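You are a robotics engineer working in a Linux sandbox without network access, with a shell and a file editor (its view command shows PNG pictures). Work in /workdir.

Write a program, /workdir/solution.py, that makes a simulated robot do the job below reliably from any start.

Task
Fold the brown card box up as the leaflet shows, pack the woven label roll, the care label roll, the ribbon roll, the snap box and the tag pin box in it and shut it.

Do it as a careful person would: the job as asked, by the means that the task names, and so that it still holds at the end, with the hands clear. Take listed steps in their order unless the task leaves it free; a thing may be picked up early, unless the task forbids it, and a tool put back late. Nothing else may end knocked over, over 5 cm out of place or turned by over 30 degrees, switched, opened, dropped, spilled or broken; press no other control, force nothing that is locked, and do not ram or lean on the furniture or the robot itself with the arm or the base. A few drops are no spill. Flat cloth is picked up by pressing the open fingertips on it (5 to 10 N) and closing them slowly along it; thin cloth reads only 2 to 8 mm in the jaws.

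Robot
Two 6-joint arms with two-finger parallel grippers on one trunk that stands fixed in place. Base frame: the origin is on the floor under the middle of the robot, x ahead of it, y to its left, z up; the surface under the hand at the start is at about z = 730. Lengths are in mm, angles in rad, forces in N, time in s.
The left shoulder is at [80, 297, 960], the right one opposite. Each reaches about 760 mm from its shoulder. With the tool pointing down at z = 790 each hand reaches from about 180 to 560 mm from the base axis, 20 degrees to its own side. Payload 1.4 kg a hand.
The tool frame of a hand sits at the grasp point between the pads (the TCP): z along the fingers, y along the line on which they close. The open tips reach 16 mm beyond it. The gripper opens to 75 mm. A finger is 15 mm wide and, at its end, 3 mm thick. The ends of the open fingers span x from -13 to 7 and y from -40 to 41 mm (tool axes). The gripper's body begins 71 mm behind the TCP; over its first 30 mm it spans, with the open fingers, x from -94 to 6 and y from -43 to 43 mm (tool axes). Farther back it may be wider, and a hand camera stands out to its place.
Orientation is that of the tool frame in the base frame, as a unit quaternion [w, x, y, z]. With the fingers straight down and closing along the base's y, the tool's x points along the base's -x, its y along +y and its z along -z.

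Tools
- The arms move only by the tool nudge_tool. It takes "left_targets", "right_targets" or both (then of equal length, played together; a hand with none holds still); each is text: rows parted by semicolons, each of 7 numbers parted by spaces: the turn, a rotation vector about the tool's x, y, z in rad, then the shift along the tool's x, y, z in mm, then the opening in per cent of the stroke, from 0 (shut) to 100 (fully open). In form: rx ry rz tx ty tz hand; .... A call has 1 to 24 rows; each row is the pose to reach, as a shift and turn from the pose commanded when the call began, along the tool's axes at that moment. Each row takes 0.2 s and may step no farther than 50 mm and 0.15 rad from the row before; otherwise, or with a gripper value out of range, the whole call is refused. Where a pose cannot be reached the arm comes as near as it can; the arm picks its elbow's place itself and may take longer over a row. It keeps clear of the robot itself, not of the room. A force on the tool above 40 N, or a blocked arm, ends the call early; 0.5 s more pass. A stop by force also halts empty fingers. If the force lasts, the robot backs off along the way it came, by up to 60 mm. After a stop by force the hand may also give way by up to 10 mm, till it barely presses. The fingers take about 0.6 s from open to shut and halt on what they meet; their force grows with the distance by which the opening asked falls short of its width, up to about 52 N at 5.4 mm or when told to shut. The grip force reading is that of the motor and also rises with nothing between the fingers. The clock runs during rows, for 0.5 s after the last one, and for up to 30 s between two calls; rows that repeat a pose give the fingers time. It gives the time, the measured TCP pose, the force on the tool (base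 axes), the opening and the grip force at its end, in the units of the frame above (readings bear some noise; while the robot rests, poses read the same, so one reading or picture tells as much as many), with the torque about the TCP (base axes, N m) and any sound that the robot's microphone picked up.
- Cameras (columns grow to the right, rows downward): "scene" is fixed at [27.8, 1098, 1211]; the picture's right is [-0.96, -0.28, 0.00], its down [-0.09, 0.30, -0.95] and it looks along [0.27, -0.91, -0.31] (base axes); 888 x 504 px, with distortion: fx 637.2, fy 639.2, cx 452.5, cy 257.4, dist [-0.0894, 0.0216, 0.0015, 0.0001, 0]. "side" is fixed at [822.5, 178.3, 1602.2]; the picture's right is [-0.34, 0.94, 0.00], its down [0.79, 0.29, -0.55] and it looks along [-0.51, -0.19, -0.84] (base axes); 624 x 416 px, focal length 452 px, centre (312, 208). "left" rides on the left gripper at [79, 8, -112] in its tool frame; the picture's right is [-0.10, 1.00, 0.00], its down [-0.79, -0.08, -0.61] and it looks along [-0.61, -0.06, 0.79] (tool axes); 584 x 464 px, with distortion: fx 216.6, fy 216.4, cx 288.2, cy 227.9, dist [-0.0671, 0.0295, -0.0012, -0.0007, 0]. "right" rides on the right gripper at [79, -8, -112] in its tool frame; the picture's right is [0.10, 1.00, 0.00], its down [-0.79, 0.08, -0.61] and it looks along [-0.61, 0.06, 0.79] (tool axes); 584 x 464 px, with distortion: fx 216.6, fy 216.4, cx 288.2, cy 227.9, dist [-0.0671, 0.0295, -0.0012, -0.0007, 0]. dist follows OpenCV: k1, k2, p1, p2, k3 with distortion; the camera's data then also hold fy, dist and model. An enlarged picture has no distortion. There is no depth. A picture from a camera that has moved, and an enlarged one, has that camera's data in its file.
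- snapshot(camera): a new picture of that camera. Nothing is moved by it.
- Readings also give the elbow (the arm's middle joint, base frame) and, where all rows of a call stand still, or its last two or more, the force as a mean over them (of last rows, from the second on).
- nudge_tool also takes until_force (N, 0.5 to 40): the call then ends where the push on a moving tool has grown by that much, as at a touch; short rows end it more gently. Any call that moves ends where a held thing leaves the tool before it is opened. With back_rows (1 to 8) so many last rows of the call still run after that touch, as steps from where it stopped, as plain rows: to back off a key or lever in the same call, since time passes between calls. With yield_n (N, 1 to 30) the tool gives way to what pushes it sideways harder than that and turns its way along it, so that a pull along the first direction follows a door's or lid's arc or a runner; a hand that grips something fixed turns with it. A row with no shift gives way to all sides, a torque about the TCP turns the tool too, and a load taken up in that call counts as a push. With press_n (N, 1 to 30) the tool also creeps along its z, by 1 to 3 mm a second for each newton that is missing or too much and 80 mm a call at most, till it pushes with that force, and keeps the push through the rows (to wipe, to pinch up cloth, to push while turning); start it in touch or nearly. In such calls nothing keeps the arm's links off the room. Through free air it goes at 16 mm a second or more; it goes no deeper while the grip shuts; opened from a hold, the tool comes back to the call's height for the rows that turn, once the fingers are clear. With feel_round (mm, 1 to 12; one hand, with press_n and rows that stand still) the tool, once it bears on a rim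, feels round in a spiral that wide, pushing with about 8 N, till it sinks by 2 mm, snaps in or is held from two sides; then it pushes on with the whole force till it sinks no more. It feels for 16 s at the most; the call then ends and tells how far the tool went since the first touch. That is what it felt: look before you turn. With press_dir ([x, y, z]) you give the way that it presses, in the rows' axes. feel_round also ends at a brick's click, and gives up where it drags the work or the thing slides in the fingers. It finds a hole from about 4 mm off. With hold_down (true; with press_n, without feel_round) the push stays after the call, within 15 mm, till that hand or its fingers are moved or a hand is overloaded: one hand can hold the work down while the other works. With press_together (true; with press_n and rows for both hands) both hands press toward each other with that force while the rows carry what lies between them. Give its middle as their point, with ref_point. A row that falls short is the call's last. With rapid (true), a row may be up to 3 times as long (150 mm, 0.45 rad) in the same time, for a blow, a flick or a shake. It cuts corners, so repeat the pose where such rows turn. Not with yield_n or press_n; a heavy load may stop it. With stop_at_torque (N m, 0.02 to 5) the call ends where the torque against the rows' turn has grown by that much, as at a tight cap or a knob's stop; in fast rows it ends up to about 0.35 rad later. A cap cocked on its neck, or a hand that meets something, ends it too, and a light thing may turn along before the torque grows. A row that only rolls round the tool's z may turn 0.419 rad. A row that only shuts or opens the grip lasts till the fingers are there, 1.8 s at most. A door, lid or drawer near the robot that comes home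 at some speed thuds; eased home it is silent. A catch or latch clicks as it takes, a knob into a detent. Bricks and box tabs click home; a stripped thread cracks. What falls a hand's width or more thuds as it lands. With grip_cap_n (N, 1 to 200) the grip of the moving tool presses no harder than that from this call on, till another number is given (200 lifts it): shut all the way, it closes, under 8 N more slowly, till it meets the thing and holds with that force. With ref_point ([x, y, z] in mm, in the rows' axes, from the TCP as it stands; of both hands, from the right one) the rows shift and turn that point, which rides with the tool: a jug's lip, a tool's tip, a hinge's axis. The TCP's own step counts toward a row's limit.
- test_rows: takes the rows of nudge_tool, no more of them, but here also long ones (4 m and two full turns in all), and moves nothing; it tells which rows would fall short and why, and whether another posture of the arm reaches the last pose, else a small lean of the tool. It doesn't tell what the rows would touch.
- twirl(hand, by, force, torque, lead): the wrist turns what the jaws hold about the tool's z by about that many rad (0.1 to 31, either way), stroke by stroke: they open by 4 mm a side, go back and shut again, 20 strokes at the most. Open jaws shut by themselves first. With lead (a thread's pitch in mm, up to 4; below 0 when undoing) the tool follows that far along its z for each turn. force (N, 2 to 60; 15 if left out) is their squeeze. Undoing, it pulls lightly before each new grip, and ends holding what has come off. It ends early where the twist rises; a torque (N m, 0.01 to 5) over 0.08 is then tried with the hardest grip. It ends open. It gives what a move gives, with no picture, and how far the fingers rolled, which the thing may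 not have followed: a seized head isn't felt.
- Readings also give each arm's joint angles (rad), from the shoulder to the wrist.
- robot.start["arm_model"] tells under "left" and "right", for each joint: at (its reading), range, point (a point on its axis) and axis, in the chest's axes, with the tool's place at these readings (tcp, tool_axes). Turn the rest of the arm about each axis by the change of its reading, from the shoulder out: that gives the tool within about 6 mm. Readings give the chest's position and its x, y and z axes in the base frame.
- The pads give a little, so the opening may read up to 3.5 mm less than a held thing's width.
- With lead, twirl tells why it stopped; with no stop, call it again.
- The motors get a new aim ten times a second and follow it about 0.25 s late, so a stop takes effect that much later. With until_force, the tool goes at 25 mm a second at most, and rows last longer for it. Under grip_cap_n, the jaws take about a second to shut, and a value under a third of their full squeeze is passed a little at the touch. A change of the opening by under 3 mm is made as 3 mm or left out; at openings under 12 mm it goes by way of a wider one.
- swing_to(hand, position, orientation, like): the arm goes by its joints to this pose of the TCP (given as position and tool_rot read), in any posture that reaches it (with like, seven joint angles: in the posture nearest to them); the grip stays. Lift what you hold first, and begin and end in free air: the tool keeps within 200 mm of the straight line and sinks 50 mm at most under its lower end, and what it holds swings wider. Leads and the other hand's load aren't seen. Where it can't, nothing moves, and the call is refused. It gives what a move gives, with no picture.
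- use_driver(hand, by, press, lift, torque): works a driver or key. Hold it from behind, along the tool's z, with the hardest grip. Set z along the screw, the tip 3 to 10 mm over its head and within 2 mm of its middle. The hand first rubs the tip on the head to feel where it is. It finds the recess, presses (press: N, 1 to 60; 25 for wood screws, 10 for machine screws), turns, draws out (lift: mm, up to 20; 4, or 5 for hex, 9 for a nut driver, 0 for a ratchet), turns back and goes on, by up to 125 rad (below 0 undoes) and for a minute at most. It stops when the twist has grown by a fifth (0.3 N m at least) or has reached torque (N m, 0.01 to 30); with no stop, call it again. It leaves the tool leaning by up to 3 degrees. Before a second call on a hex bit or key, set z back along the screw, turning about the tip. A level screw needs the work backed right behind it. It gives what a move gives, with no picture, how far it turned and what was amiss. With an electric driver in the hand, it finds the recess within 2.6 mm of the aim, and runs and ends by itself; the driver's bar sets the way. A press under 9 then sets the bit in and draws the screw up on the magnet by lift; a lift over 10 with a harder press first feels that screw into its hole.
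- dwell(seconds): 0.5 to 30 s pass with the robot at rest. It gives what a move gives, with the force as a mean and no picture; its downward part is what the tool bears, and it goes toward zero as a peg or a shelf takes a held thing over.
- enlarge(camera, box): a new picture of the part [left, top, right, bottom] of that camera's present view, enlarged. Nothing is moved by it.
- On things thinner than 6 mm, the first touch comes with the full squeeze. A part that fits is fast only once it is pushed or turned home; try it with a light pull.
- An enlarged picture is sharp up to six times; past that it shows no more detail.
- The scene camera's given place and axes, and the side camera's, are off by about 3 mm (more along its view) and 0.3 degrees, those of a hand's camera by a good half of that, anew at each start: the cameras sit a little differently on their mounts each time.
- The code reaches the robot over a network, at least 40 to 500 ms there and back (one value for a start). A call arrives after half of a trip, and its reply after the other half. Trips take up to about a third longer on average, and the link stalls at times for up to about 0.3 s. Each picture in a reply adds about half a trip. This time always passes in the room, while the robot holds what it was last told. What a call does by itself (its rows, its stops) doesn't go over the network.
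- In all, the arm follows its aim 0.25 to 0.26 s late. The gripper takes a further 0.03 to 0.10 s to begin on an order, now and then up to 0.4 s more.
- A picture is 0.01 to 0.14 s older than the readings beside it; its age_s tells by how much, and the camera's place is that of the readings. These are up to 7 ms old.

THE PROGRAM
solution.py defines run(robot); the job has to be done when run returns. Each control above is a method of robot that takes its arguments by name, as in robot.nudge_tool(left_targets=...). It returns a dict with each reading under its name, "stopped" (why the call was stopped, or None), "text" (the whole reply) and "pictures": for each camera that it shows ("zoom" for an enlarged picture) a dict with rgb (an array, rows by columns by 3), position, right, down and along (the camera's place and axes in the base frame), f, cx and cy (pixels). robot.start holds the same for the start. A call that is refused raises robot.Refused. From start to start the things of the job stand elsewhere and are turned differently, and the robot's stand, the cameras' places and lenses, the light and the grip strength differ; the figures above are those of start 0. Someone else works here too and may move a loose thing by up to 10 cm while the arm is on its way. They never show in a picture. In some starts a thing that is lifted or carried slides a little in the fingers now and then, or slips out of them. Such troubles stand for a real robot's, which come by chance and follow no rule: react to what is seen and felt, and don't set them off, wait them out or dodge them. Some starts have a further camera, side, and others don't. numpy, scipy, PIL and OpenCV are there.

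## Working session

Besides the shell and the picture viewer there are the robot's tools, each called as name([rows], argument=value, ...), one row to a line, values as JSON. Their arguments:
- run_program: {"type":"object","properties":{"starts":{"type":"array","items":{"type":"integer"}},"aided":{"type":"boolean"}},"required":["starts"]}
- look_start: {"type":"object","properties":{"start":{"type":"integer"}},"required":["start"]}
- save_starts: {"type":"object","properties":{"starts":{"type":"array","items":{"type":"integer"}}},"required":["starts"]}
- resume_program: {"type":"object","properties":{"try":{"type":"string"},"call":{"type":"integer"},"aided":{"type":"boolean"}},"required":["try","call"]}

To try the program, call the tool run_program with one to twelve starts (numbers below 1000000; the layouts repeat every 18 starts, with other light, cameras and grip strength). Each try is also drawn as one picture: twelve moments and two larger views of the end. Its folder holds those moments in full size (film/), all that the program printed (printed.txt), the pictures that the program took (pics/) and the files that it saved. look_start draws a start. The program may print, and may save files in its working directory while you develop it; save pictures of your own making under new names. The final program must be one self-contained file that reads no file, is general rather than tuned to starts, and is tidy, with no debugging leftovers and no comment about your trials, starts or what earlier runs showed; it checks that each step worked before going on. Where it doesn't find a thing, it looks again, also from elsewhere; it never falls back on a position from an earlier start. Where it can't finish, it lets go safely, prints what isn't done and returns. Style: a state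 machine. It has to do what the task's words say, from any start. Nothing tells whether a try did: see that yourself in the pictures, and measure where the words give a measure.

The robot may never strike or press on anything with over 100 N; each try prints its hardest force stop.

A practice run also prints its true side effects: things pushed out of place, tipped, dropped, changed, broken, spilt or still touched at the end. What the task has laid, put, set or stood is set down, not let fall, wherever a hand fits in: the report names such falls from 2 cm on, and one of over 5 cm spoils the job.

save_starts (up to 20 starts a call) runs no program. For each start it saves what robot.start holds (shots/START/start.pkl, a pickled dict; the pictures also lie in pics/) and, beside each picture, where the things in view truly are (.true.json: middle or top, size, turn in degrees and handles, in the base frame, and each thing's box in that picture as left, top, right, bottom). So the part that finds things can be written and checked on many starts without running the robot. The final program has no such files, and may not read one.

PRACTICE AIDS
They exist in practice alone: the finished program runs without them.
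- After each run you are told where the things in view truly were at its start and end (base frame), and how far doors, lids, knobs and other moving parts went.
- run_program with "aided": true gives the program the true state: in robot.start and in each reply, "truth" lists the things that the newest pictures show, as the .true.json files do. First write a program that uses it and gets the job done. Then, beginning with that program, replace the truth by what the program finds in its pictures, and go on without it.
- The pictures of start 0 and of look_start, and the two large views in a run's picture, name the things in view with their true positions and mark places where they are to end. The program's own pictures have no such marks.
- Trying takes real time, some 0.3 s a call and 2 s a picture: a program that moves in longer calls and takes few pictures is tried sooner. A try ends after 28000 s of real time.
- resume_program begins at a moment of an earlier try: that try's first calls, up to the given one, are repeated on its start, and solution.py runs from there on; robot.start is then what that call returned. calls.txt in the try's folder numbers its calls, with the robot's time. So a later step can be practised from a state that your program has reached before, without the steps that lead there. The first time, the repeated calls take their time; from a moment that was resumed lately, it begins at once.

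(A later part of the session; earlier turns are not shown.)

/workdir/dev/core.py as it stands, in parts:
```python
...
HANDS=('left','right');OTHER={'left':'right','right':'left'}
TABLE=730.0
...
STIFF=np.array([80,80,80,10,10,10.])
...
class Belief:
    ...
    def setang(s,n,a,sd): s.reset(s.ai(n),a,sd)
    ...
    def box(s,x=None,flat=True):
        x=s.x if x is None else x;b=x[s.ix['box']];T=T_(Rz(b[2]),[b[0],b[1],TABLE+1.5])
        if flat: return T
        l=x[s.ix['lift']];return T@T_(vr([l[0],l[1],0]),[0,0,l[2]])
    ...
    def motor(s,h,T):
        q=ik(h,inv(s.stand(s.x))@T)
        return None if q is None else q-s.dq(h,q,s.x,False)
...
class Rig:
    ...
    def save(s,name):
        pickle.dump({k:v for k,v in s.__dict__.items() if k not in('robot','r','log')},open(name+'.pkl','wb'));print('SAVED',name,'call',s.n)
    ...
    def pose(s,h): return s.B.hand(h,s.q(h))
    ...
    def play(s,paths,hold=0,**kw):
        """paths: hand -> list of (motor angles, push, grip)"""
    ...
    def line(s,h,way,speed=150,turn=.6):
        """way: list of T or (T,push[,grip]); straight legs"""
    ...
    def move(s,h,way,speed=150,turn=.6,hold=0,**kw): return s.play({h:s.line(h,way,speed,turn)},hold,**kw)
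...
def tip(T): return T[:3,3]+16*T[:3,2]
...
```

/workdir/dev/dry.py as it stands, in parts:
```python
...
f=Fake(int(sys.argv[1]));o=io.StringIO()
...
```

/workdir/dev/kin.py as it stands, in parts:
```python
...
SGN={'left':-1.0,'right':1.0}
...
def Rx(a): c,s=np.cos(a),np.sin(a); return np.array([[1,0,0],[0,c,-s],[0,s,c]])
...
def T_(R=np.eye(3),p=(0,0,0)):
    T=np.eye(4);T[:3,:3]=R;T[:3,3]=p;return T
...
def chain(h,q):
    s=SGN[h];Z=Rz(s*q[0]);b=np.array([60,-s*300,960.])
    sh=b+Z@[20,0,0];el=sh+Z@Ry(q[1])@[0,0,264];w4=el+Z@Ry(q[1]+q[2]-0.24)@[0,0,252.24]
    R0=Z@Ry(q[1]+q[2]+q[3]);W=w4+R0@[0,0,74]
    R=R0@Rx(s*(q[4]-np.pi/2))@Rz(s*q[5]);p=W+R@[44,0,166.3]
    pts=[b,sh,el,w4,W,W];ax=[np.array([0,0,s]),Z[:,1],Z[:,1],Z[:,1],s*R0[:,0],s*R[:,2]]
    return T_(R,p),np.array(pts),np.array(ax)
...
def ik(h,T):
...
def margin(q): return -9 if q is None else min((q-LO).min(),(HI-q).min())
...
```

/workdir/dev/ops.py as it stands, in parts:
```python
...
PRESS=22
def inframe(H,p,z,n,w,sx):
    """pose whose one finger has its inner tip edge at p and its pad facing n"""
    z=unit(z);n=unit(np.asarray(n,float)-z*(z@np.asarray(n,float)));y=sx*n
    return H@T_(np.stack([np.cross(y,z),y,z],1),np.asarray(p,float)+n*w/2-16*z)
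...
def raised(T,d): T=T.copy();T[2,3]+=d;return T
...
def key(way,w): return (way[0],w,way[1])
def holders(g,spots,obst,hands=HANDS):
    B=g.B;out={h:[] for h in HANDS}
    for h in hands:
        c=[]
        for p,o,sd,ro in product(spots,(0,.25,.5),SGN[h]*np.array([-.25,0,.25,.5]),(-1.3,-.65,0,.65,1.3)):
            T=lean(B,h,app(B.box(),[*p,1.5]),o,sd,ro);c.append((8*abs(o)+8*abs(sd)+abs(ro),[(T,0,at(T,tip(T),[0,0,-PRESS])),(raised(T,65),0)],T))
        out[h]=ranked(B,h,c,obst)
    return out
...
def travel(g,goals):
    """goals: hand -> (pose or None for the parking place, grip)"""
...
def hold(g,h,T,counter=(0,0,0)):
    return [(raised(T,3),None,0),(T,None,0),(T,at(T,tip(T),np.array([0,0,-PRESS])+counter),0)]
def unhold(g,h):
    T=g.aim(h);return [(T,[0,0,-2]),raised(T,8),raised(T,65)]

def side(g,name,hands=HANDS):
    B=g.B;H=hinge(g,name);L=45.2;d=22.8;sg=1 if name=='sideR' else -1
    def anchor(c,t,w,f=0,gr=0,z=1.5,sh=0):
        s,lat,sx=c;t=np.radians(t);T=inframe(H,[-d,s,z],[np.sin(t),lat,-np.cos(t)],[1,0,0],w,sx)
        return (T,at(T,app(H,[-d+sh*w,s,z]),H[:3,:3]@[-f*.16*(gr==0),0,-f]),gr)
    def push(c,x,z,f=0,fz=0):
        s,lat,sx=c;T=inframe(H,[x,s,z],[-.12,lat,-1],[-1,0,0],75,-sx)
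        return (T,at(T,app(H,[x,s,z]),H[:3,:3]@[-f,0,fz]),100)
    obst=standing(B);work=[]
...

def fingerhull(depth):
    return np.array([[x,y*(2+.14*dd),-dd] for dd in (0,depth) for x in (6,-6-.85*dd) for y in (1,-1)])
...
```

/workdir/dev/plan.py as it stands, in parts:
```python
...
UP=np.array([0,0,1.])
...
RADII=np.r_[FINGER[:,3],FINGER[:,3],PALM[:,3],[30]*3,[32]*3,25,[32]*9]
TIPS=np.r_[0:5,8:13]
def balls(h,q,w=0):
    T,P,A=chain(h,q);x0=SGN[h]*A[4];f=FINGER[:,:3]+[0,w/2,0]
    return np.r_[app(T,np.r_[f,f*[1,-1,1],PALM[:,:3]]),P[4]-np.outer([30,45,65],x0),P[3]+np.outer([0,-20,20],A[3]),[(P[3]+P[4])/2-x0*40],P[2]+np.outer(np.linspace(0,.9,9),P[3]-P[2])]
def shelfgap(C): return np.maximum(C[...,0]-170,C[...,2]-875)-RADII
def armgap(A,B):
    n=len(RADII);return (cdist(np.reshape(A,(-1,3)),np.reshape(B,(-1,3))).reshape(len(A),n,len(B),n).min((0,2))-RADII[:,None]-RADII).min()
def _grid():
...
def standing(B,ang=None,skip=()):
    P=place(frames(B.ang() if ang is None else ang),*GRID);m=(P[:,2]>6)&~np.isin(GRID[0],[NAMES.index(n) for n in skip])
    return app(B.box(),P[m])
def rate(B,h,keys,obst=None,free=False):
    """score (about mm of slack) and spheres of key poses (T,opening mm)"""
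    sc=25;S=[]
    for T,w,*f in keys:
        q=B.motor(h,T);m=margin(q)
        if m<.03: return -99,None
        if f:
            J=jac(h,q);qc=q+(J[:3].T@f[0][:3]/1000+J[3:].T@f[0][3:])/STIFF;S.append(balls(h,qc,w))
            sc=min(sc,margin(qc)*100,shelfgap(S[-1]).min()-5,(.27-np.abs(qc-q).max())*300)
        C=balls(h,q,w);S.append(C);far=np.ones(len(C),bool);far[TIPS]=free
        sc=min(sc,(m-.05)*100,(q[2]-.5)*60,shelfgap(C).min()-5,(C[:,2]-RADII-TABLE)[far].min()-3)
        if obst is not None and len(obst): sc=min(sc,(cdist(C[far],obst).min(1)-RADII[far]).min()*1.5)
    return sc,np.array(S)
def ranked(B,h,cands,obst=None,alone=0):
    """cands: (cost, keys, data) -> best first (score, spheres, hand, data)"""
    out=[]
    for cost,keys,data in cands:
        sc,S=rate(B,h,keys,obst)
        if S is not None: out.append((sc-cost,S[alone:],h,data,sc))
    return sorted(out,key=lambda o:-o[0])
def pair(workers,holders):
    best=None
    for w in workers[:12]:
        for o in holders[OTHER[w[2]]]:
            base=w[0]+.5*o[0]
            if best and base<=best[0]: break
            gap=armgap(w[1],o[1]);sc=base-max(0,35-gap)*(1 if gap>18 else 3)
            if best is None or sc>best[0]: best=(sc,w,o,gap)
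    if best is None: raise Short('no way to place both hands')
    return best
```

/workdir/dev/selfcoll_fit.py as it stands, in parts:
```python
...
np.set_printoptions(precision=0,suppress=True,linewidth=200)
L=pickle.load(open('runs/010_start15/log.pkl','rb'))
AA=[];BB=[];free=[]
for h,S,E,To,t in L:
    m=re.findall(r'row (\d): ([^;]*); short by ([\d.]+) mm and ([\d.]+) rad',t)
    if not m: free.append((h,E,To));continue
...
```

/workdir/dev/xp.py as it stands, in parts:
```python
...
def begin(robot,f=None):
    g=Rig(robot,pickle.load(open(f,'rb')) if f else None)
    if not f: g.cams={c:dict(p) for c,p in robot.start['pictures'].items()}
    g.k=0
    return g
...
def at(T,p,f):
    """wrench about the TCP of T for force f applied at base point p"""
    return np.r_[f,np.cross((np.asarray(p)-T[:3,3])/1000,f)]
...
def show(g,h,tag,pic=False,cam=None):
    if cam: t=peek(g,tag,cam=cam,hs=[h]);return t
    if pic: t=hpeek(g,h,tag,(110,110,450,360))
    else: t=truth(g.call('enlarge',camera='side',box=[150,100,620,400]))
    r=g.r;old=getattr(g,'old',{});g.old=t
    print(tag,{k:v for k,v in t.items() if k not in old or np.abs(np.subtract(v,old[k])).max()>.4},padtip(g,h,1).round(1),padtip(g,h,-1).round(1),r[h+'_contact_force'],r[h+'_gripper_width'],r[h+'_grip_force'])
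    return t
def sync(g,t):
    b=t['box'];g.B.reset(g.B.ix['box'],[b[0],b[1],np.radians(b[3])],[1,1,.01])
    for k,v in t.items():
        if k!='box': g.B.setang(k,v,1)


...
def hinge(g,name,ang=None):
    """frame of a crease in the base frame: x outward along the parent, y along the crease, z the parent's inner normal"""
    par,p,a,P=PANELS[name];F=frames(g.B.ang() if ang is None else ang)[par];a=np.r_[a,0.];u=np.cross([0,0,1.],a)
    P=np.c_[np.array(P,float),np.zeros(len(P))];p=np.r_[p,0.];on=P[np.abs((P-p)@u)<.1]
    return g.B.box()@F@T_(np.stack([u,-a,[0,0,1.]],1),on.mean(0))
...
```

resume_program(try="011_start4", call=15, aided=true)

```text
start 4: the program crashed; ended at 85 s after 25 calls; force stops 0; side effects: trims box is still touched; picture: runs/029_start4/film.png
truly, at the start (base frame, mm): brown card box middle [379.0, 28.0, 731.0], turned 177.0 degrees; woven label roll middle [491.0, -284.0, 739.0], turned 12.0 degrees; brown card box inside top [379.0, 26.0, 733.0], turned 177.0 degrees; care label roll middle [602.0, -163.0, 740.0], turned -83.0 degrees; ribbon roll middle [576.0, 24.0, 738.0], turned -171.0 degrees; snap box middle [693.0, 242.0, 740.0], turned 122.0 degrees; tag pin box middle [600.0, 123.0, 740.0], turned -125.0 degrees; brown card box wall top middle [384.0, 143.0, 731.0], turned to -0.0 degrees (shut 90.0, open 0.0); brown card box inner wall middle [386.0, 168.0, 731.0], turned to 0.0 degrees (shut 90.0, open 0.0); brown card box front wall middle [383.0, 117.0, 731.0], turned to -0.0 degrees (shut 90.0, open 0.0); brown card box right front ear middle [264.0, 125.0, 731.0], turned to -0.0 degrees (shut 90.0, open 0.0); brown card box left front ear middle [502.0, 114.0, 731.0], turned to -0.0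 degrees (shut 90.0, open 0.0); brown card box right side middle [260.0, 33.0, 731.0], turned to 0.0 degrees (shut 90.0, open 0.0); brown card box left side middle [498.0, 22.0, 731.0], turned to 0.0 degrees (shut 90.0, open 0.0); brown card box back wall middle [375.0, -62.0, 731.0], turned to -0.0 degrees (shut 90.0, open 0.0); brown card box right back ear middle [256.0, -56.0, 731.0], turned to 0.0 degrees (shut 90.0, open 0.0)
truly, at the end (base frame, mm): brown card box middle [379.0, 28.0, 731.0], turned 177.0 degrees; woven label roll middle [491.0, -284.0, 739.0], turned 12.0 degrees; brown card box inside top [379.0, 26.0, 733.0], turned 177.0 degrees; care label roll middle [602.0, -163.0, 740.0], turned -83.0 degrees; ribbon roll middle [576.0, 24.0, 738.0], turned -171.0 degrees; snap box middle [693.0, 242.0, 740.0], turned 122.0 degrees; tag pin box middle [600.0, 123.0, 740.0], turned -125.0 degrees; brown card box right side middle [260.0, 33.0, 732.0], turned to 0.1 degrees (shut 90.0, open 0.0); brown card box right front ear middle [264.0, 124.0, 732.0], turned to 0.0 degrees (shut 90.0, open 0.0); brown card box back wall middle [375.0, -62.0, 731.0], turned to 0.2 degrees (shut 90.0, open 0.0); brown card box left side middle [488.0, 23.0, 751.0], turned to 57.5 degrees (shut 90.0, open 0.0); brown card box left back ear middle [484.0, -66.0, 750.0], turned to 0.0 degrees (shut 90.0, open 0.0); brown card box front wall middle [383.0, 117.0, 732.0], turned to 0.2 degrees (shut 90.0, open 0.0); brown card box right back ear middle [256.0, -56.0, 732.0], turned to 0.1 degrees (shut 90.0, open 0.0); brown card box wall top middle [384.0, 143.0, 732.0], turned to -0.0 degrees (shut 90.0, open 0.0); brown card box lid middle [371.0, -146.0, 732.0],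 turned to 0.0 degrees (shut 90.0, open 0.0)
truly, parts that move: brown card box wall top turns from 90 (shut) to 0 (open) degrees: -0 at the start, -0 to -0 on the way, -0 at the end; brown card box inner wall turns from 90 (shut) to 0 (open) degrees: 0 at the start, 0 to 0 on the way, -0 at the end; brown card box front wall turns from 90 (shut) to 0 (open) degrees: -0 at the start, -0 to 0.2 on the way, 0.2 at the end; brown card box right front ear turns from 90 (shut) to 0 (open) degrees: -0 at the start, -0 to -0 on the way, 0 at the end; brown card box left front ear turns from 90 (shut) to 0 (open) degrees: -0 at the start, -0 to 0.1 on the way, 0.1 at the end; brown card box right side turns from 90 (shut) to 0 (open) degrees: 0 at the start, 0 to 0.1 on the way, 0.1 at the end; brown card box left side turns from 90 (shut) to 0 (open) degrees: 0 at the start, 0 to 113.4 on the way, 57.5 at the end; brown card box back wall turns from 90 (shut) to 0 (open) degrees: -0 at the start, -0 to 0.2 on the way, 0.2 at the end
sideL left (35, -0.15, -1) score 6 18 gap 36 [45. 40.  2.] [ 0.2  0.2 -1. ]
pinch {'box': [380.0, 28.0, 731.0, 177.0, 0], 'sideL': -0.0, 'earFL': 0.1, 'front': 0.0, 'earBL': 0.0, 'top': -0.0, 'inner': -0.0, 'back': 0.0, 'wingL': 0.0, 'sideR': -0.0} [-137.5  -37.4   -3.7] [-70.7 -37.6  -0.2] [3.0, 1.6, 21.3] 66.9 11.9
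creased {'box': [380.0, 27.0, 732.0, 177.0, 0], 'sideL': 8.2} [-147.8  -41.    29.2] [-76.5 -37.8   7.1] [-0.1, -0.2, -2.5] 74.7 0.3
pushed {'box': [380.0, 28.0, 731.0, 177.0, 0], 'sideL': 113.4, 'earBR': 0.1, 'lid': -0.0} [-82.7 -33.8  35.8] [ -8.8 -36.   48.4] [6.9, -0.3, 1.6] 75.0 0.7
rest {'sideL': 57.5, 'earBL': 0.0} [-123.3  -33.1   90.1] [-49.1 -34.7  98.7] [0.6, -0.3, -1.7] 74.7 0.1
sideR left (-35, 0, -1) score 15 12 gap 18 [-45.  40.   2.] [-0.3  0.3 -0.9]
pinch {'box': [379.0, 28.0, 731.0, 177.0, 0], 'earFR': 0.0, 'inner': -0.0, 'wingR': 0.0} [146.3 -36.2  -1.9] [ 74.1 -36.2   1.1] [-11.5, 1.9, 23.4] 72.3 13.2
creased {} [143.6 -32.   35.1] [ 72.4 -32.2  11.5] [0.9, -0.3, -1.1] 75.0 0.1
   ! 40 ['left hand out of reach, approached as far as the arm can: row 3 (row 3: the arm would meet the other arm; short by 6.0 mm and 0.017 rad)']
Traceback (most recent call last):
  File "solution.py", line 5, in run
    side(g,'sideL');side(g,'sideR');g.save('sides')
                    ~~~~^^^^^^^^^^^
  File "/workdir/dev/ops.py", line 88, in side
    g.play({h:g.line(h,way,speed=30),k:g.line(k,[hold(g,k,Th,H[:3,0]*3)[-1]])});show(g,h,'pushed')
    ~~~~~~^^^^^^^^^^^^^^^^^^^^^^^^^^^^^^^^^^^^^^^^^^^^^^^^^^^^^^^^^^^^^^^^^^^^^
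  File "/workdir/dev/core.py", line 156, in play
    return s.send(poses,grips,**kw)
           ~~~~~~^^^^^^^^^^^^^^^^^^
  File "/workdir/dev/core.py", line 140, in send
    if r['stopped'] or any('out of reach' in k for k in r): raise Short(str(odd))
                                                            ^^^^^^^^^^^^^^^^^^^^^
core.Short: ['left hand out of reach, approached as far as the arm can: row 3 (row 3: the arm would meet the other arm; short by 6.0 mm and 0.017 rad)']
```

```bash
cd /workdir
cat > /tmp/p.py <<'E'
s=open('/workdir/dev/ops.py').read()
a=s.index("def side(");b=s.index("def fingerhull")
s=s[:a]+'''CREASE={'sideL':(45.2,127,(-35,0,35),160),'sideR':(45.2,127,(-35,0,35),160),'wingL':(36.5,110,None,178),'wingR':(36.5,110,None,178),'flap':(36.7,174,(-55,-25,0,25,55),178)}
def crease(g,name,hands=HANDS,spots=None):
    B=g.B;H=hinge(g,name);L,length,along,final=CREASE[name];lift=2*length/L;d=min(26,68-L);r=L-11
    if along is None: along=[np.sign(H[:3,1]@B.box()[:3,1])*s for s in(-5,13,30)]
    pinch=lift/.7*1.5;shove=pinch*.3
    def anchor(c,t,w,f=0,gr=0,z=1.5,sh=0):
        s,lat,sx=c;t=np.radians(t);z+=6*abs(lat);T=inframe(H,[-d,s,z],[np.sin(t),lat,-np.cos(t)],[1,0,0],w,sx)
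        F=H[:3,:3]@[-shove*(gr==0)*(f>0),0,-f]
        return (T,at(T,app(H,[-d+sh*w,s+6*np.sign(lat),0]),F),gr)
    def push(c,x,z,f=0,fz=0):
        s,lat,sx=c;T=inframe(H,[x,s,z+6*abs(lat)],[-.12,lat,-1],[-1,0,0],75,-sx)
        return (T,at(T,app(H,[x,s,z]),H[:3,:3]@[-f,0,fz]),100)
    def arc(c,a):
        a=np.radians(a);co,si=np.cos(a),np.sin(a)
        if a<np.pi/2: return push(c,L*co+1.5*si,min(L*si-8,r),lift*(1.1-.3*si),.36*lift*co)
        return push(c,r*co+1.5*si,r*si-1.5*co,lift*.8*si,lift*1.1*co)
    obst=standing(B);work=[]
    for h in hands:
        work+=ranked(B,h,[(110*c[1]**2+abs(c[0])/20,[key(anchor(c,-2,75,PRESS,sh=.2),75),key(anchor(c,16,62,PRESS),62),key(push(c,L,0,lift),75),key(arc(c,100),75),key(arc(c,160),75),(push(c,10,85)[0],75)],c) for c in product(along,(-.45,-.3,-.15,0,.15,.3,.45),(1,-1))],obst,4)
    work.sort(key=lambda o:-o[0])
    if spots is None: spots=[app(inv(B.box())@H,[-x,y,0])[:2] for x in(95,135) for y in(-48,48)] if name!='flap' else [(x,y) for x in(-55,0,55) for y in (130,160)]
    sc,w,o,gap=pair(work,holders(g,spots,obst,[OTHER[h] for h in hands],H[:3,0]*lift*.5));h,c,k,Th=w[2],w[3],o[2],o[3]
    print(name,h,c,'score %.0f %.0f gap %.0f'%(w[4],o[4],gap),app(inv(B.box()),tip(Th)).round(),Th[:3,2].round(2))
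    travel(g,{h:(anchor(c,-2.3,75,z=65)[0],100),k:(None,0)})
    g.move(h,[anchor(c,-2.3,75,gr=100,z=10)],speed=80)
    def width(t):
        for a in np.radians(np.arange(0,130)):
            x,z=d+L*np.cos(a),L*np.sin(a)-3;co,si=np.cos(np.radians(t)),np.sin(np.radians(t))
            if z*co-x*si>=0: return x*co+z*si
    g.move(h,[anchor(c,-2.3,75,gr=100)]+[anchor(c,-2.3,75,PRESS,100,sh=.4)]*2+[anchor(c,-2.3,d+L,PRESS,sh=.25)]*5,speed=40,grip_cap_n=pinch*1.25);show(g,h,'pinch')
    d=float(np.clip(g.r[h+'_gripper_width']-L,15,38))
    way=[anchor(c,t,width(t),PRESS) for t in np.linspace(-2.3,17,9)[1:]];f=way[-1]
    g.move(h,way+[f],turn=.3,speed=60);show(g,h,'pivot')
    g.move(h,[(f[0],f[1],100),(f[0],f[1]/2,100),anchor(c,17,75,5,100),anchor(c,17,75,0,100,z=10),push(c,L+10,16)],turn=.3,speed=60);show(g,h,'creased')
    travel(g,{k:(raised(Th,65),0)})
    g.play({h:g.line(h,[push(c,L+8,6),push(c,L+8,0,0,-1)],speed=50),k:g.line(k,hold(g,k,Th),speed=80)},hold=1)
    way=[push(c,L,0,lift*1.1)]+[arc(c,a) for a in range(15,91,5)]
    g.play({h:g.line(h,way,speed=30),k:g.line(k,[hold(g,k,Th,H[:3,0]*lift*.5)[-1]])});show(g,h,'pushed')
    g.play({h:g.line(h,[arc(c,a) for a in range(100,141,10)],speed=40),k:g.line(k,[hold(g,k,Th)[-1]])});show(g,h,'140')
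    for a in range(150,200,10):
        g.move(h,[arc(c,min(a,175)) if a<180 else push(c,-r,3,0,-lift*(1+(a-170)/15))],speed=40);p=app(inv(H)@g.pose(h),[0,c[2]*37.5,16]);now=np.degrees(np.arctan2(p[2]-6*abs(c[1])-1.5,p[0]));show(g,h,'a%d %.0f'%(a,now))
        if now%360>final-5: break
    g.move(h,[push(c,-r,20),push(c,-r+8,L),push(c,10,L+12),push(c,10,85)],speed=80);g.move(k,unhold(g,k))
    B.setang(name,85,2);t=show(g,h,'rest');sync(g,t)

'''+s[b:]
s=s.replace("def holders(g,spots,obst,hands=HANDS):","def holders(g,spots,obst,hands=HANDS,counter=np.zeros(3)):")
s=s.replace("[(T,0,at(T,tip(T),[0,0,-PRESS])),(raised(T,65),0)]","[(T,0,at(T,tip(T),counter-PRESS*UP)),(T,0,at(T,tip(T),-PRESS*UP)),(raised(T,65),0)]")
open('/workdir/dev/ops.py','w').write(s)
s=open('/workdir/dev/plan.py').read()
s=s.replace("max(0,35-gap)*(1 if gap>18 else 3)","max(0,35-gap)*.5-max(0,24-gap)*3")
open('/workdir/dev/plan.py','w').write(s)
E
python3 /tmp/p.py; cat > solution.py <<'E'
import sys;sys.path.insert(0,'/workdir/dev')
from ops import *
def run(robot):
    g=begin(robot,'/workdir/runs/011_start4/s0.pkl')
    crease(g,'sideL');g.save('s1');crease(g,'sideR');g.save('sides')
    crease(g,'wingL');crease(g,'wingR');crease(g,'flap');g.save('lid')
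E
time python3 dev/dry.py 4
```

```text
sideL left (35, -0.15, -1) score 6 24 gap 33 [38. 48.  2.] [ 0.2  0.2 -1. ]
sideR left (-35, 0.15, -1) score 14 25 gap 12 [-39.  48.   2.] [ 0.1  0.6 -0.8]
wingL right (np.float64(-30.0), 0, 1) score 14 17 gap 32 [ 42. 125.   2.] [ 0.1 -0.2 -1. ]
wingR left (np.float64(-5.0), 0.3, -1) score 14 21 gap 16 [-43. 221.   2.] [-0.1  0.4 -0.9]
flap right (55, 0, -1) score 12 16 gap 23 [ 55. 130.   2.] [-0.1 -0.6 -0.8]
dry ok
real	0m8.745s
user	0m8.672s
sys	0m0.126s
```

```bash
cd /workdir; python3 dev/selfcoll_fit.py | sed -n 1,40p | cut -c1-150; cat runs/010_start15/solution.py | head -50; python3 - <<'E'
import pickle
s=pickle.load(open('/workdir/shots/4/start.pkl','rb'));print([k for k in s]);print(str(s['arm_model']['left'])[:1500])
E
```

```text
350 198 262 Counter({'the arm would meet the other arm': 354, "the arm would meet the robot's body": 201, 'joint 6 at its end (1 is at the shoulder)':
('body', 'body') 94 [-36. -20. -10.   3.  17.]
('body', 'cam') 11 [-25. -21. -15.  -4.  13.]
('body', 'f') 16 [-26. -20. -10.  -2.   8.]
('body', 'f2') 45 [-38. -26. -19.  -9.  17.]
('body', 'j5') 41 [-3.  4.  9. 12. 19.]
('body', 'mot') 5 [-36.   2.   4.   9.  10.]
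('body', 'stalk') 8 [-20. -12. -10.  -4.   6.]
('cam', 'cam') 2 [0. 0. 1. 1. 1.]
('cam', 'f2') 2 [-33. -29. -25. -21. -17.]
('cam', 'j5') 16 [-14.  -6.  -2.   0.   7.]
('cam', 'mot') 27 [-41. -20. -11.  -8.   7.]
('cam', 'stalk') 5 [-15. -14.  -0.   3.   4.]
('f2', 'f2') 2 [-31. -24. -18. -11.  -5.]
('f2', 'mot') 3 [-16.  -9.  -3.  -3.  -2.]
('f2', 'stalk') 1 [-5. -5. -5. -5. -5.]
('fore', 'j5') 1 [-5. -5. -5. -5. -5.]
('j4', 'j5') 15 [ 2.  8.  9. 11. 16.]
('j5', 'j5') 39 [ 2.  8. 11. 15. 22.]
('j5', 'l4') 1 [14. 14. 14. 14. 14.]
('j5', 'mot') 12 [ 2.  9. 11. 12. 16.]
('j5', 'stalk') 1 [5. 5. 5. 5. 5.]
('mot', 'stalk') 1 [-28. -28. -28. -28. -28.]
('stalk', 'stalk') 2 [-9. -8. -7. -6. -5.]
body
cam 122
[[ 156.  154.  160.  163.  160.  167.  108.   79.  108.   90.  100.  134.   77.   80.   85.   48.   67.   68.   95.   90.   50.   43.   57.   86.  104
 [  53.  320.   23.  289. -255.  -12.  166.  -33.  118. -230.   91.  -79.    8.  -23. -202. -130.   26. -225.    0.   81.  141.   29. -174.  198. -315
 [ 817.  842.  858.  863.  864.  868.  880.  886.  893.  896.  902.  909.  916.  920.  924.  930.  933.  938.  942.  943.  950.  956.  964.  968.  973
j4 53
[[ 114.  143.  131.  103.  105.  151.  162.  149.  148.  123.  161.  133.  151.  144.  141.  117.  158.  138.  140.  129.  125.  127.   95.  139.  117
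   138.   87.   84.  109.   87.   86.  119.   68.   41.   26.   75.  102.   62.   94.   52.    8.   25.   89.   32.   58.   75.]
 [-194.  123.  180.  175.  116.  -50.  -95.  -44. -255.   54.   38.  -96.  -29.  263.  150. -179.  -67. -129. -240. -106.   52.   56.  -97. -119. -118
   172.  160.   18. -146. -164.    4.   72.   63. -145.  -66.  271.  -46. -127.  180. -179. -209.  232.  173. -209. -175.  234.]
 [ 968.  974.  976.  980.  984.  986.  987.  988.  992.  992.  993. 1006. 1006. 1007. 1015. 1015. 1030. 1031. 1033. 1035. 1038. 1040. 1042. 1044. 1045
  1059. 1061. 1064. 1065. 1070. 1075. 1077. 1078. 1083. 1083. 1084. 1101. 1116. 1119. 1121. 1121. 1127. 1132. 1134. 1152. 1156.]]
body 23
[[ 164.  167.  168.  156.  151.  154.  152.  151.  142.  139.  143.  124.  119.  118.  105.  115.  108.  115.  101.  142.   95.  104.  132.]
 [  96.   66.  -67. -116.   77. -110.    9. -211. -149. -161.  103.   66.  -85.   -0.  133.  120.  102.  -47.  -29.   72.   20.  185.   62.]
 [ 821.  837.  851.  857.  859.  859.  859.  869.  880.  881.  883.  896.  896.  901.  914.  915.  919.  920.  922.  932.  934.  935.  952.]]
import sys;sys.path.insert(0,'/workdir/dev')
from xp import *
def run(robot):
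    g=begin(robot);rng=np.random.default_rng(0);log=[]
    g.play({h:g.joints(h,tool([380,-SGN[h]*260,860],[0.1,0,-1],[-1,0,0]),0) for h in HANDS},hold=1)
    def rnd(h,p,tl=.9):
        s=SGN[h]
        while True:
            z=[rng.uniform(-.3,tl),s*rng.uniform(-.3,tl),-1];a=rng.uniform(-1.9,1.9)
            T=tool(p,z,Rz(a+s*.6)@[-1,0,0])
            if margin(ik(h,T))>.03: return T
    t0=time.time()
    for i in range(900):
        if i<650:
            h=HANDS[i%2];o=OTHER[h]
            p=np.array([rng.uniform(340,450),rng.uniform(-70,70),rng.uniform(735,800)]);To=rnd(o,p)
            e=p+[rng.uniform(-110,110),rng.uniform(-30,30),rng.uniform(-40,60)];e[0]=np.clip(e[0],320,500);E=rnd(h,e)
            S=E.copy();S[1,3]+=-SGN[h]*260
            if margin(ik(h,S))<.03: continue
            k={h+'_targets':rowtext(g.cmd[h],[S,S,E],0),o+'_targets':rowtext(g.cmd[o],[g.cmd[o],To,To],0)}
        else:
            h=HANDS[i%2];To=g.cmd[OTHER[h]]
            p=np.array([380,-SGN[h]*rng.uniform(-60,250),rng.uniform(735,900)]);S=rnd(h,p,.5);E=S.copy();E[0,3]-=260
            k={h+'_targets':rowtext(g.cmd[h],[S,S,E],0)}
        try: r=robot.test_rows(**k)
        except robot.Refused as e: continue
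        log.append((h,S,E,To,r['text']))
        if i<4 or 650<=i<653: print(r['text'])
    print(time.time()-t0)
    pickle.dump(log,open('log.pkl','wb'))
['stopped', 'text', 't', 'left_position', 'left_tool_rot', 'left_contact_force', 'left_ft_torque', 'left_gripper_width', 'left_grip_force', 'left_joint angles', 'left_elbow', 'right_position', 'right_tool_rot', 'right_contact_force', 'right_ft_torque', 'right_gripper_width', 'right_grip_force', 'right_joint angles', 'right_elbow', 'chest position', 'chest axes', 'pictures', 'arm_model']
{'at': [0.40335, 0.41242, 0.0, 1.47847, 1.24285, 1.58127, 0.39375], 'range': [[-2.58309, 3.01942], [-1.53589, 2.05949], [0.0, 0.0], [0.03491, 3.05433], [-1.53589, 1.53589], [0.03491, 3.10669], [-2.05949, 2.05949]], 'point': [[60.0, 300.0, -40.9], [78.4, 292.1, 0.0], [78.4, 292.1, 0.0], [175.7, 250.6, 241.9], [407.0, 151.9, 221.7], [443.8, 136.2, 148.1], [407.9, 151.9, 112.5]], 'axis': [[0.0, 0.0, -1.0], [0.3925, 0.9198, 0.0], [0.0, 0.0, 0.0], [0.3925, 0.9198, 0.0], [0.3925, 0.9198, 0.0], [0.9197, -0.3925, 0.0079], [-0.0114, -0.0065, 0.9999]], 'slides': [False, False, False, False, False, False, False], 'tcp': [365.4, 153.2, -19.0], 'tool_axes': [[-0.9999, 0.0096, -0.0113], [0.0095, 0.9999, 0.0066], [0.0114, 0.0065, -0.9999]]}
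```

```bash
cd /workdir; cat > dev/caps_fit.py <<'E'
import pickle,sys,re;sys.path.insert(0,'dev')
from kin import *
from scipy.optimize import least_squares
np.set_printoptions(precision=0,suppress=True,linewidth=200)
L=pickle.load(open('runs/010_start15/log.pkl','rb'));AA=[];FR=[]
for h,S,E,To,t in L[:len(L)]:
    m=re.findall(r'row (\d): ([^;]*); short by ([\d.]+) mm and ([\d.]+) rad',t)
    if not m: FR.append((h,E,To))
    if len(m)==1 and m[0][0]=='3' and t.startswith(h) and 'other arm' in m[0][1]:
        d=E[:3,3]-S[:3,3];T=E.copy();T[:3,3]-=d/np.linalg.norm(d)*(float(m[0][2])-2);AA.append((h,T,To))
def fr(h,T):
    q=ik(h,T);_,P,A=chain(h,q);x0=SGN[h]*A[4];z0=np.cross(x0,A[3]);R0=np.stack([x0,A[3],z0],1)
    return [T,T_(R0@Rx(SGN[h]*(q[4]-np.pi/2)),P[4]),T_(R0,P[3])]
def stack(D): return np.array([[fr(h,T),fr('left' if h=='right' else 'right',To)] for h,T,To in D if ik(h,T) is not None])
X=stack(AA);Y=stack(FR)
# frame, a, b, r
C=[(0,[-44,-20,-68],[-44,20,-68],42),(0,[-70,0,-60],[-10,0,-60],25),(0,[-44,0,-100],[-44,0,-170],32),(0,[0,0,10],[-15,0,-45],10),(0,[20,0,-122],[85,0,-122],14),(1,[-65,0,0],[0,0,0],35),(2,[0,-20,0],[0,20,0],35),(2,[-45,0,20],[-45,0,60],30)]
k=[c[0] for c in C];x0=np.concatenate([np.r_[c[1],c[2],c[3]] for c in C]).astype(float);t=np.linspace(0,1,7)
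def gap(x,X):
    x=x.reshape(-1,7);P=x[:,None,:3]+t[None,:,None]*(x[:,None,3:6]-x[:,None,:3]);F=X[:,:,k]
    W=(np.einsum('nhcij,cpj->nhcpi',F[...,:3,:3],P)+F[...,None,:3,3]).reshape(len(X),2,-1,3);r=np.repeat(x[:,6],len(t))
    D=np.sqrt(np.maximum(0,(W[:,0]**2).sum(2)[:,:,None]+(W[:,1]**2).sum(2)[:,None]-2*W[:,0]@W[:,1].transpose(0,2,1)))
    return (D-r[:,None]-r).min((1,2))
f=lambda x:np.r_[gap(x,X),np.minimum(gap(x,Y),0),(x-x0)*.08]
r=least_squares(f,x0,loss='soft_l1',f_scale=3,max_nfev=60,diff_step=None,x_scale=10)
print(r.x.reshape(-1,7));print(np.percentile(gap(r.x,X),[0,1,5,25,50,75,95,99,100]),np.sort(gap(r.x,Y))[:8])
E
time python3 dev/caps_fit.py
```

```text
[[ -78.  -45.  -80.  -80.   49.  -75.    5.]
 [-101.   -3.  -58.    4.    9.  -62.    3.]
 [-123.  -10.  -89.  -47.  -54. -177.  -13.]
 [  80.  -54.   -3.   11.   56.  -56.    4.]
 [ -54.   -8. -129.   94.    1. -126.    6.]
 [ -74.   -0.    1.    2.    0.    7.   30.]
 [  -9.    3.   -1.   -9.   -2.   16.   46.]
 [ -28.   -3.   21.  -71.   -1.   51.   30.]]
[-8. -7. -5. -2.  0.  2.  8. 11. 28.] [-4. -3. -3. -3. -2. -2. -2. -1.]
real	1m21.575s
user	1m13.465s
sys	0m13.606s
```

```bash
cd /workdir; cat > dev/caps_fit.py <<'E'
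import pickle,sys,re;sys.path.insert(0,'dev')
from plan import *
from scipy.optimize import least_squares
np.set_printoptions(precision=0,suppress=True,linewidth=200)
L=pickle.load(open('runs/010_start15/log.pkl','rb'));AA=[];FR=[]
for h,S,E,To,t in L:
    m=re.findall(r'row (\d): ([^;]*); short by ([\d.]+) mm and ([\d.]+) rad',t)
    if not m: FR.append((h,E,To))
    if len(m)==1 and m[0][0]=='3' and t.startswith(h) and 'other arm' in m[0][1]:
        d=E[:3,3]-S[:3,3];T=E.copy();T[:3,3]-=d/np.linalg.norm(d)*(float(m[0][2])-2);AA.append((h,T,To))
def st(D): return np.array([cdist(balls(h,ik(h,T)),balls(OTHER[h],ik(OTHER[h],To))) for h,T,To in D if ik(h,T) is not None])
X=st(AA);Y=st(FR);n=len(RADII)
gap=lambda r,X:(X-r[:,None]-r).min((1,2))
full=lambda x:RADII+np.r_[x[:8],x]
r=least_squares(lambda x:np.r_[gap(full(x),X),np.minimum(gap(full(x),Y),0),x*.3],np.zeros(n-8),loss='soft_l1',f_scale=5,max_nfev=25)
print(RADII[8:]);print(r.x);print(np.percentile(gap(full(r.x),X),[0,1,5,25,50,75,95,99,100]))
E
time python3 dev/caps_fit.py
```

```text
[ 5.  9. 12. 14. 13. 17. 18. 17. 20. 20. 20. 20. 20. 20. 20. 20. 20. 20. 20. 20. 30. 30. 30. 30. 30. 18.  8.  8.  8.  8.  8. 30. 30. 30. 32. 32. 32. 25. 32. 32. 32. 32. 32. 32. 32. 32. 32.]
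[  2.  -7. -12. -16. -15. -16. -18. -19.  -7. -18.  -5. -17. -23. -23. -19. -21. -20. -13. -18. -17. -26. -14.   2.   2.   5. -13.  -2.  -4.  -5.  -7.  -4.   0.  -1.   6.  -0.   3.   1.   7.  -0.
  -0.  -0.   0.  -8. -11. -11.   0.   0.]
[-24. -10.  -8.  -3.   0.   3.   9.  15.  43.]
real	0m10.559s
user	0m9.621s
sys	0m2.954s
```

```bash
cd /workdir; cat > /tmp/p.py <<'E'
s=open('/workdir/dev/plan.py').read()
s=s.replace("TIPS=np.r_[0:5,8:13]","TIPS=np.r_[0:5,8:13]\nGUARD=RADII+np.r_[[-10]*16,[-5]*3,[-14]*9,-14,-8,2,2,5,-8,[-3]*5,0,0,6,0,3,1,7,[0]*9]")
s=s.replace("def armgap(A,B):","def armgap(A,B,R=RADII):").replace(".min((0,2))-RADII[:,None]-RADII).min()",".min((0,2))-R[:,None]-R).min()")
a=s.index("def rate(");b=s.index("def pair(")
s=s[:a]+'''def rate(B,h,keys,obst=None,alone=0):
    """score (about mm of slack) and spheres (true, commanded) of key poses (T,opening mm[,wrench])"""
    sc=25;S=[];K=[]
    for T,w,*f in keys:
        q=B.motor(h,T);m=margin(q)
        if m<.03: return -99,None
        C=balls(h,q,w);S.append(C);K.append(C);far=np.ones(len(C),bool);far[TIPS]=False
        if f:
            J=jac(h,q);qc=q+(J[:3].T@f[0][:3]/1000+J[3:].T@f[0][3:])/STIFF;K[-1]=balls(h,qc,w)
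            sc=min(sc,margin(qc)*100,shelfgap(K[-1]).min(),(.27-np.abs(qc-q).max())*300)
        sc=min(sc,(m-.05)*100,(q[2]-.5)*60,shelfgap(C).min()-5,(C[:,2]-RADII-TABLE)[far].min()-3)
        if obst is not None and len(obst): sc=min(sc,(cdist(C[far],obst).min(1)-RADII[far]).min()*1.5)
    return sc,(np.array(S[alone:]),np.array(K[alone:]))
def ranked(B,h,cands,obst=None,alone=0):
    """cands: (cost, keys, data) -> best first (score, spheres, hand, data)"""
    out=[]
    for cost,keys,data in cands:
        sc,S=rate(B,h,keys,obst,alone)
        if S is not None: out.append((sc-cost,S,h,data,sc))
    return sorted(out,key=lambda o:-o[0])
'''+s[b:]
s=s.replace("gap=armgap(w[1],o[1]);sc=base-max(0,35-gap)*.5-max(0,24-gap)*3","gap=min(armgap(w[1][0],o[1][0])+4,armgap(w[1][1],o[1][1],GUARD));sc=base-max(0,30-gap)*.5-max(0,18-gap)*3")
open('/workdir/dev/plan.py','w').write(s)
s=open('/workdir/dev/ops.py').read()
s=s.replace("(1,-1))],obst,4)","(1,-1))],obst,2)")
open('/workdir/dev/ops.py','w').write(s)
E
python3 /tmp/p.py; time python3 dev/dry.py 4
```

```text
sideL left (35, -0.15, -1) score 6 25 gap 43 [38. 48.  2.] [ 0.2  0.2 -1. ]
sideR left (-35, 0.15, -1) score 19 25 gap 17 [-39.  48.   2.] [ 0.1  0.6 -0.8]
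wingL right (np.float64(-30.0), 0, 1) score 14 22 gap 40 [ 42. 125.   2.] [ 0.1 -0.2 -1. ]
wingR left (np.float64(-5.0), 0.3, -1) score 19 21 gap 24 [-43. 221.   2.] [-0.1  0.4 -0.9]
flap right (0, 0, -1) score 25 16 gap 18 [ 55. 130.   2.] [-0.1 -0.6 -0.8]
dry ok
real	0m6.882s
user	0m6.957s
sys	0m0.068s
```

resume_program(try="011_start4", call=15, aided=true)

```text
start 4: the program ran to its end; ended at 242 s after 125 calls; force stops 0; side effects: none; picture: runs/030_start4/film.png
truly, at the start (base frame, mm): brown card box middle [379.0, 28.0, 731.0], turned 177.0 degrees; woven label roll middle [491.0, -284.0, 739.0], turned 12.0 degrees; brown card box inside top [379.0, 26.0, 733.0], turned 177.0 degrees; care label roll middle [602.0, -163.0, 740.0], turned -83.0 degrees; ribbon roll middle [576.0, 24.0, 738.0], turned -171.0 degrees; snap box middle [693.0, 242.0, 740.0], turned 122.0 degrees; tag pin box middle [600.0, 123.0, 740.0], turned -125.0 degrees; brown card box wall top middle [384.0, 143.0, 731.0], turned to -0.0 degrees (shut 90.0, open 0.0); brown card box inner wall middle [386.0, 168.0, 731.0], turned to 0.0 degrees (shut 90.0, open 0.0); brown card box front wall middle [383.0, 117.0, 731.0], turned to -0.0 degrees (shut 90.0, open 0.0); brown card box right front ear middle [264.0, 125.0, 731.0], turned to -0.0 degrees (shut 90.0, open 0.0); brown card box left front ear middle [502.0, 114.0, 731.0], turned to -0.0 degrees (shut 90.0, open 0.0); brown card box right side middle [260.0, 33.0, 731.0], turned to 0.0 degrees (shut 90.0, open 0.0); brown card box left side middle [498.0, 22.0, 731.0], turned to 0.0 degrees (shut 90.0, open 0.0); brown card box back wall middle [375.0, -62.0, 731.0], turned to -0.0 degrees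 (shut 90.0, open 0.0); brown card box right back ear middle [256.0, -56.0, 731.0], turned to 0.0 degrees (shut 90.0, open 0.0)
truly, at the end (base frame, mm): brown card box middle [373.0, 33.0, 732.0], turned -177.0 degrees; woven label roll middle [491.0, -284.0, 739.0], turned 12.0 degrees; brown card box inside top [373.0, 31.0, 733.0], turned -177.0 degrees; care label roll middle [602.0, -163.0, 740.0], turned -83.0 degrees; ribbon roll middle [576.0, 24.0, 738.0], turned -171.0 degrees; snap box middle [693.0, 242.0, 740.0], turned 122.0 degrees; tag pin box middle [600.0, 123.0, 740.0], turned -125.0 degrees; brown card box right lid wing middle [292.0, -148.0, 748.0], turned to 98.2 degrees (shut 90.0, open 0.0); brown card box right back ear middle [265.0, -56.0, 754.0], turned to -37.2 degrees (shut 90.0, open 0.0); brown card box lid middle [381.0, -140.0, 731.0], turned to 0.2 degrees (shut 90.0, open 0.0); brown card box back wall middle [377.0, -56.0, 732.0], turned to -0.2 degrees (shut 90.0, open 0.0); brown card box left lid wing middle [485.0, -138.0, 744.0], turned to 47.7 degrees (shut 90.0, open 0.0); brown card box lid flap middle [386.0, -220.0, 732.0], turned to 0.0 degrees (shut 90.0, open 0.0); brown card box right side middle [276.0, 28.0, 754.0], turned to 89.8 degrees (shut 90.0, open 0.0); brown card box left back ear middle [478.0, -51.0, 754.0], turned to -1.1 degrees (shut 90.0, open 0.0); brown card box left side middle [473.0, 38.0, 754.0], turned to 80.1 degrees (shut 90.0, open 0.0)
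truly, parts that move: brown card box wall top turns from 90 (shut) to 0 (open) degrees: -0 at the start, -0 to -0 on the way, -0 at the end; brown card box inner wall turns from 90 (shut) to 0 (open) degrees: 0 at the start, 0 to 0 on the way, -0 at the end; brown card box front wall turns from 90 (shut) to 0 (open) degrees: -0 at the start, -0 to 0.3 on the way, 0.2 at the end; brown card box right front ear turns from 90 (shut) to 0 (open) degrees: -0 at the start, -76.2 to -0 on the way, -37.3 at the end; brown card box left front ear turns from 90 (shut) to 0 (open) degrees: -0 at the start, -8.8 to -0 on the way, -1.1 at the end; brown card box right side turns from 90 (shut) to 0 (open) degrees: 0 at the start, 0 to 160.3 on the way, 89.8 at the end; brown card box left side turns from 90 (shut) to 0 (open) degrees: 0 at the start, 0 to 138.7 on the way, 80.1 at the end; brown card box back wall turns from 90 (shut) to 0 (open) degrees: -0 at the start, -0.3 to 0.3 on the way, -0.2 at the end
, 'sideR': 90.0} [-20.6 201.6  37.9] [-95.1 201.9  29.2] [7.6, -0.5, 0.0] 75.0 0.1
140 {'wingL': 85.7} [-10.6 200.1  25. ] [-85.3 201.3  18.4] [7.4, -1.1, 1.9] 75.0 0.2
a150 120 {} [ -9.9 200.   21. ] [-84.7 201.3  15. ] [7.4, 0.0, 1.1] 75.0 0.3
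a160 133 {'wingL': 86.8} [ -9.5 200.1  14.8] [-84.4 201.7   9.9] [5.7, -0.2, 3.0] 75.0 0.1
a170 152 {'wingL': 84.3} [-10.1 200.5   9.9] [-84.9 202.1   5.3] [3.7, -0.2, 4.4] 75.0 0.1
a180 -154 {'wingL': 83.3} [ -9.7 201.8   1.9] [-84.5 203.4  -2.6] [3.2, 0.9, 4.6] 75.0 0.0
rest {'box': [382.0, 24.0, 732.0, 177.0, 0], 'wingL': 47.9} [-27.9 206.5  97.5] [-102.4  206.1   88.8] [0.7, 0.5, -1.3] 75.0 0.1
wingR right (np.float64(30.0), -0.15, 1) score 20 22 gap 21 [-42. 125.   2.] [-0.  -0.6 -0.8]
pinch {} [ 68.7 205.    0.2] [133.1 205.   -1.4] [-7.5, 1.0, 24.4] 64.5 14.8
pivot {'wingR': 34.4} [ 70.3 205.2   1.1] [124.  206.   18.4] [-4.6, 1.3, 17.7] 56.4 8.3
creased {'wingR': 13.0} [ 66.5 204.5  24.4] [140.5 203.5  17. ] [2.5, 0.8, -1.4] 74.4 0.0
pushed {'box': [383.0, 23.0, 732.0, 178.0, 0], 'wingR': 99.5, 'sideL': 80.3} [ 14.7 204.7  37.2] [ 89.  203.4  27.5] [-6.9, -0.5, 1.5] 75.0 2.0
140 {'wingR': 148.1} [ -3.4 204.3  25.7] [ 70.7 203.1  16.2] [-4.6, -1.3, 3.9] 74.7 1.0
a150 156 {'wingR': 156.5} [ -5.2 204.4  22. ] [ 68.8 203.1  12.5] [-4.0, 0.0, 4.3] 74.7 1.1
a160 167 {'wingR': 166.6} [ -6.6 204.   17. ] [ 67.5 202.8   8. ] [-3.5, 0.5, 3.2] 74.7 0.2
a170 173 {'wingR': 172.0} [ -6.4 203.6  14. ] [ 67.5 202.7   5.2] [-2.5, -0.2, 6.3] 74.4 0.1
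a180 175 {} [ -6.  203.2  12.8] [ 67.9 202.3   4.4] [-1.4, -1.4, 13.2] 74.4 0.1
rest {'wingR': 98.3} [ 27.  204.   95.9] [100.8 202.5  87. ] [-1.1, -0.6, -1.7] 74.4 0.0
flap right (55, 0, -1) score 25 16 gap 36 [ 55. 130.   2.] [-0.1 -0.6 -0.8]
pinch {'box': [383.0, 20.0, 732.0, 177.0, 0], 'flap': 2.7} [-54.1 271.1  -4. ] [-54.5 212.6  -2.4] [-0.8, -7.3, 19.7] 58.5 18.3
pivot {'box': [383.0, 24.0, 732.0, 178.0, 0], 'flap': 0.3} [-54.9 218.9  -2.2] [-54.9 218.9  -2.2] [-0.6, -2.8, 16.3] 0.0 23.1
creased {'box': [382.0, 27.0, 732.0, 178.0, 0]} [-55.6 284.2  14.8] [-55.9 209.6  22.5] [4.1, 0.6, -1.4] 75.0 0.1
pushed {'box': [373.0, 33.0, 732.0, -177.0, 0], 'sideR': 89.8} [-53.6 187.3  28.4] [-52.8 115.4  50. ] [-4.0, -0.5, -0.5] 75.0 0.1
140 {} [-57.2 183.4   4. ] [-56.4 110.6  22.1] [-2.0, -0.9, 2.1] 75.0 0.0
a150 -179 {} [-55.9 185.4   0.6] [-55.3 112.2  17.1] [-3.8, -0.7, 3.5] 75.0 0.1
rest {} [-56.1 242.6  86.3] [-56.5 168.3  96.5] [-0.6, 0.7, -2.8] 75.0 0.0
SAVED lid call 140
```

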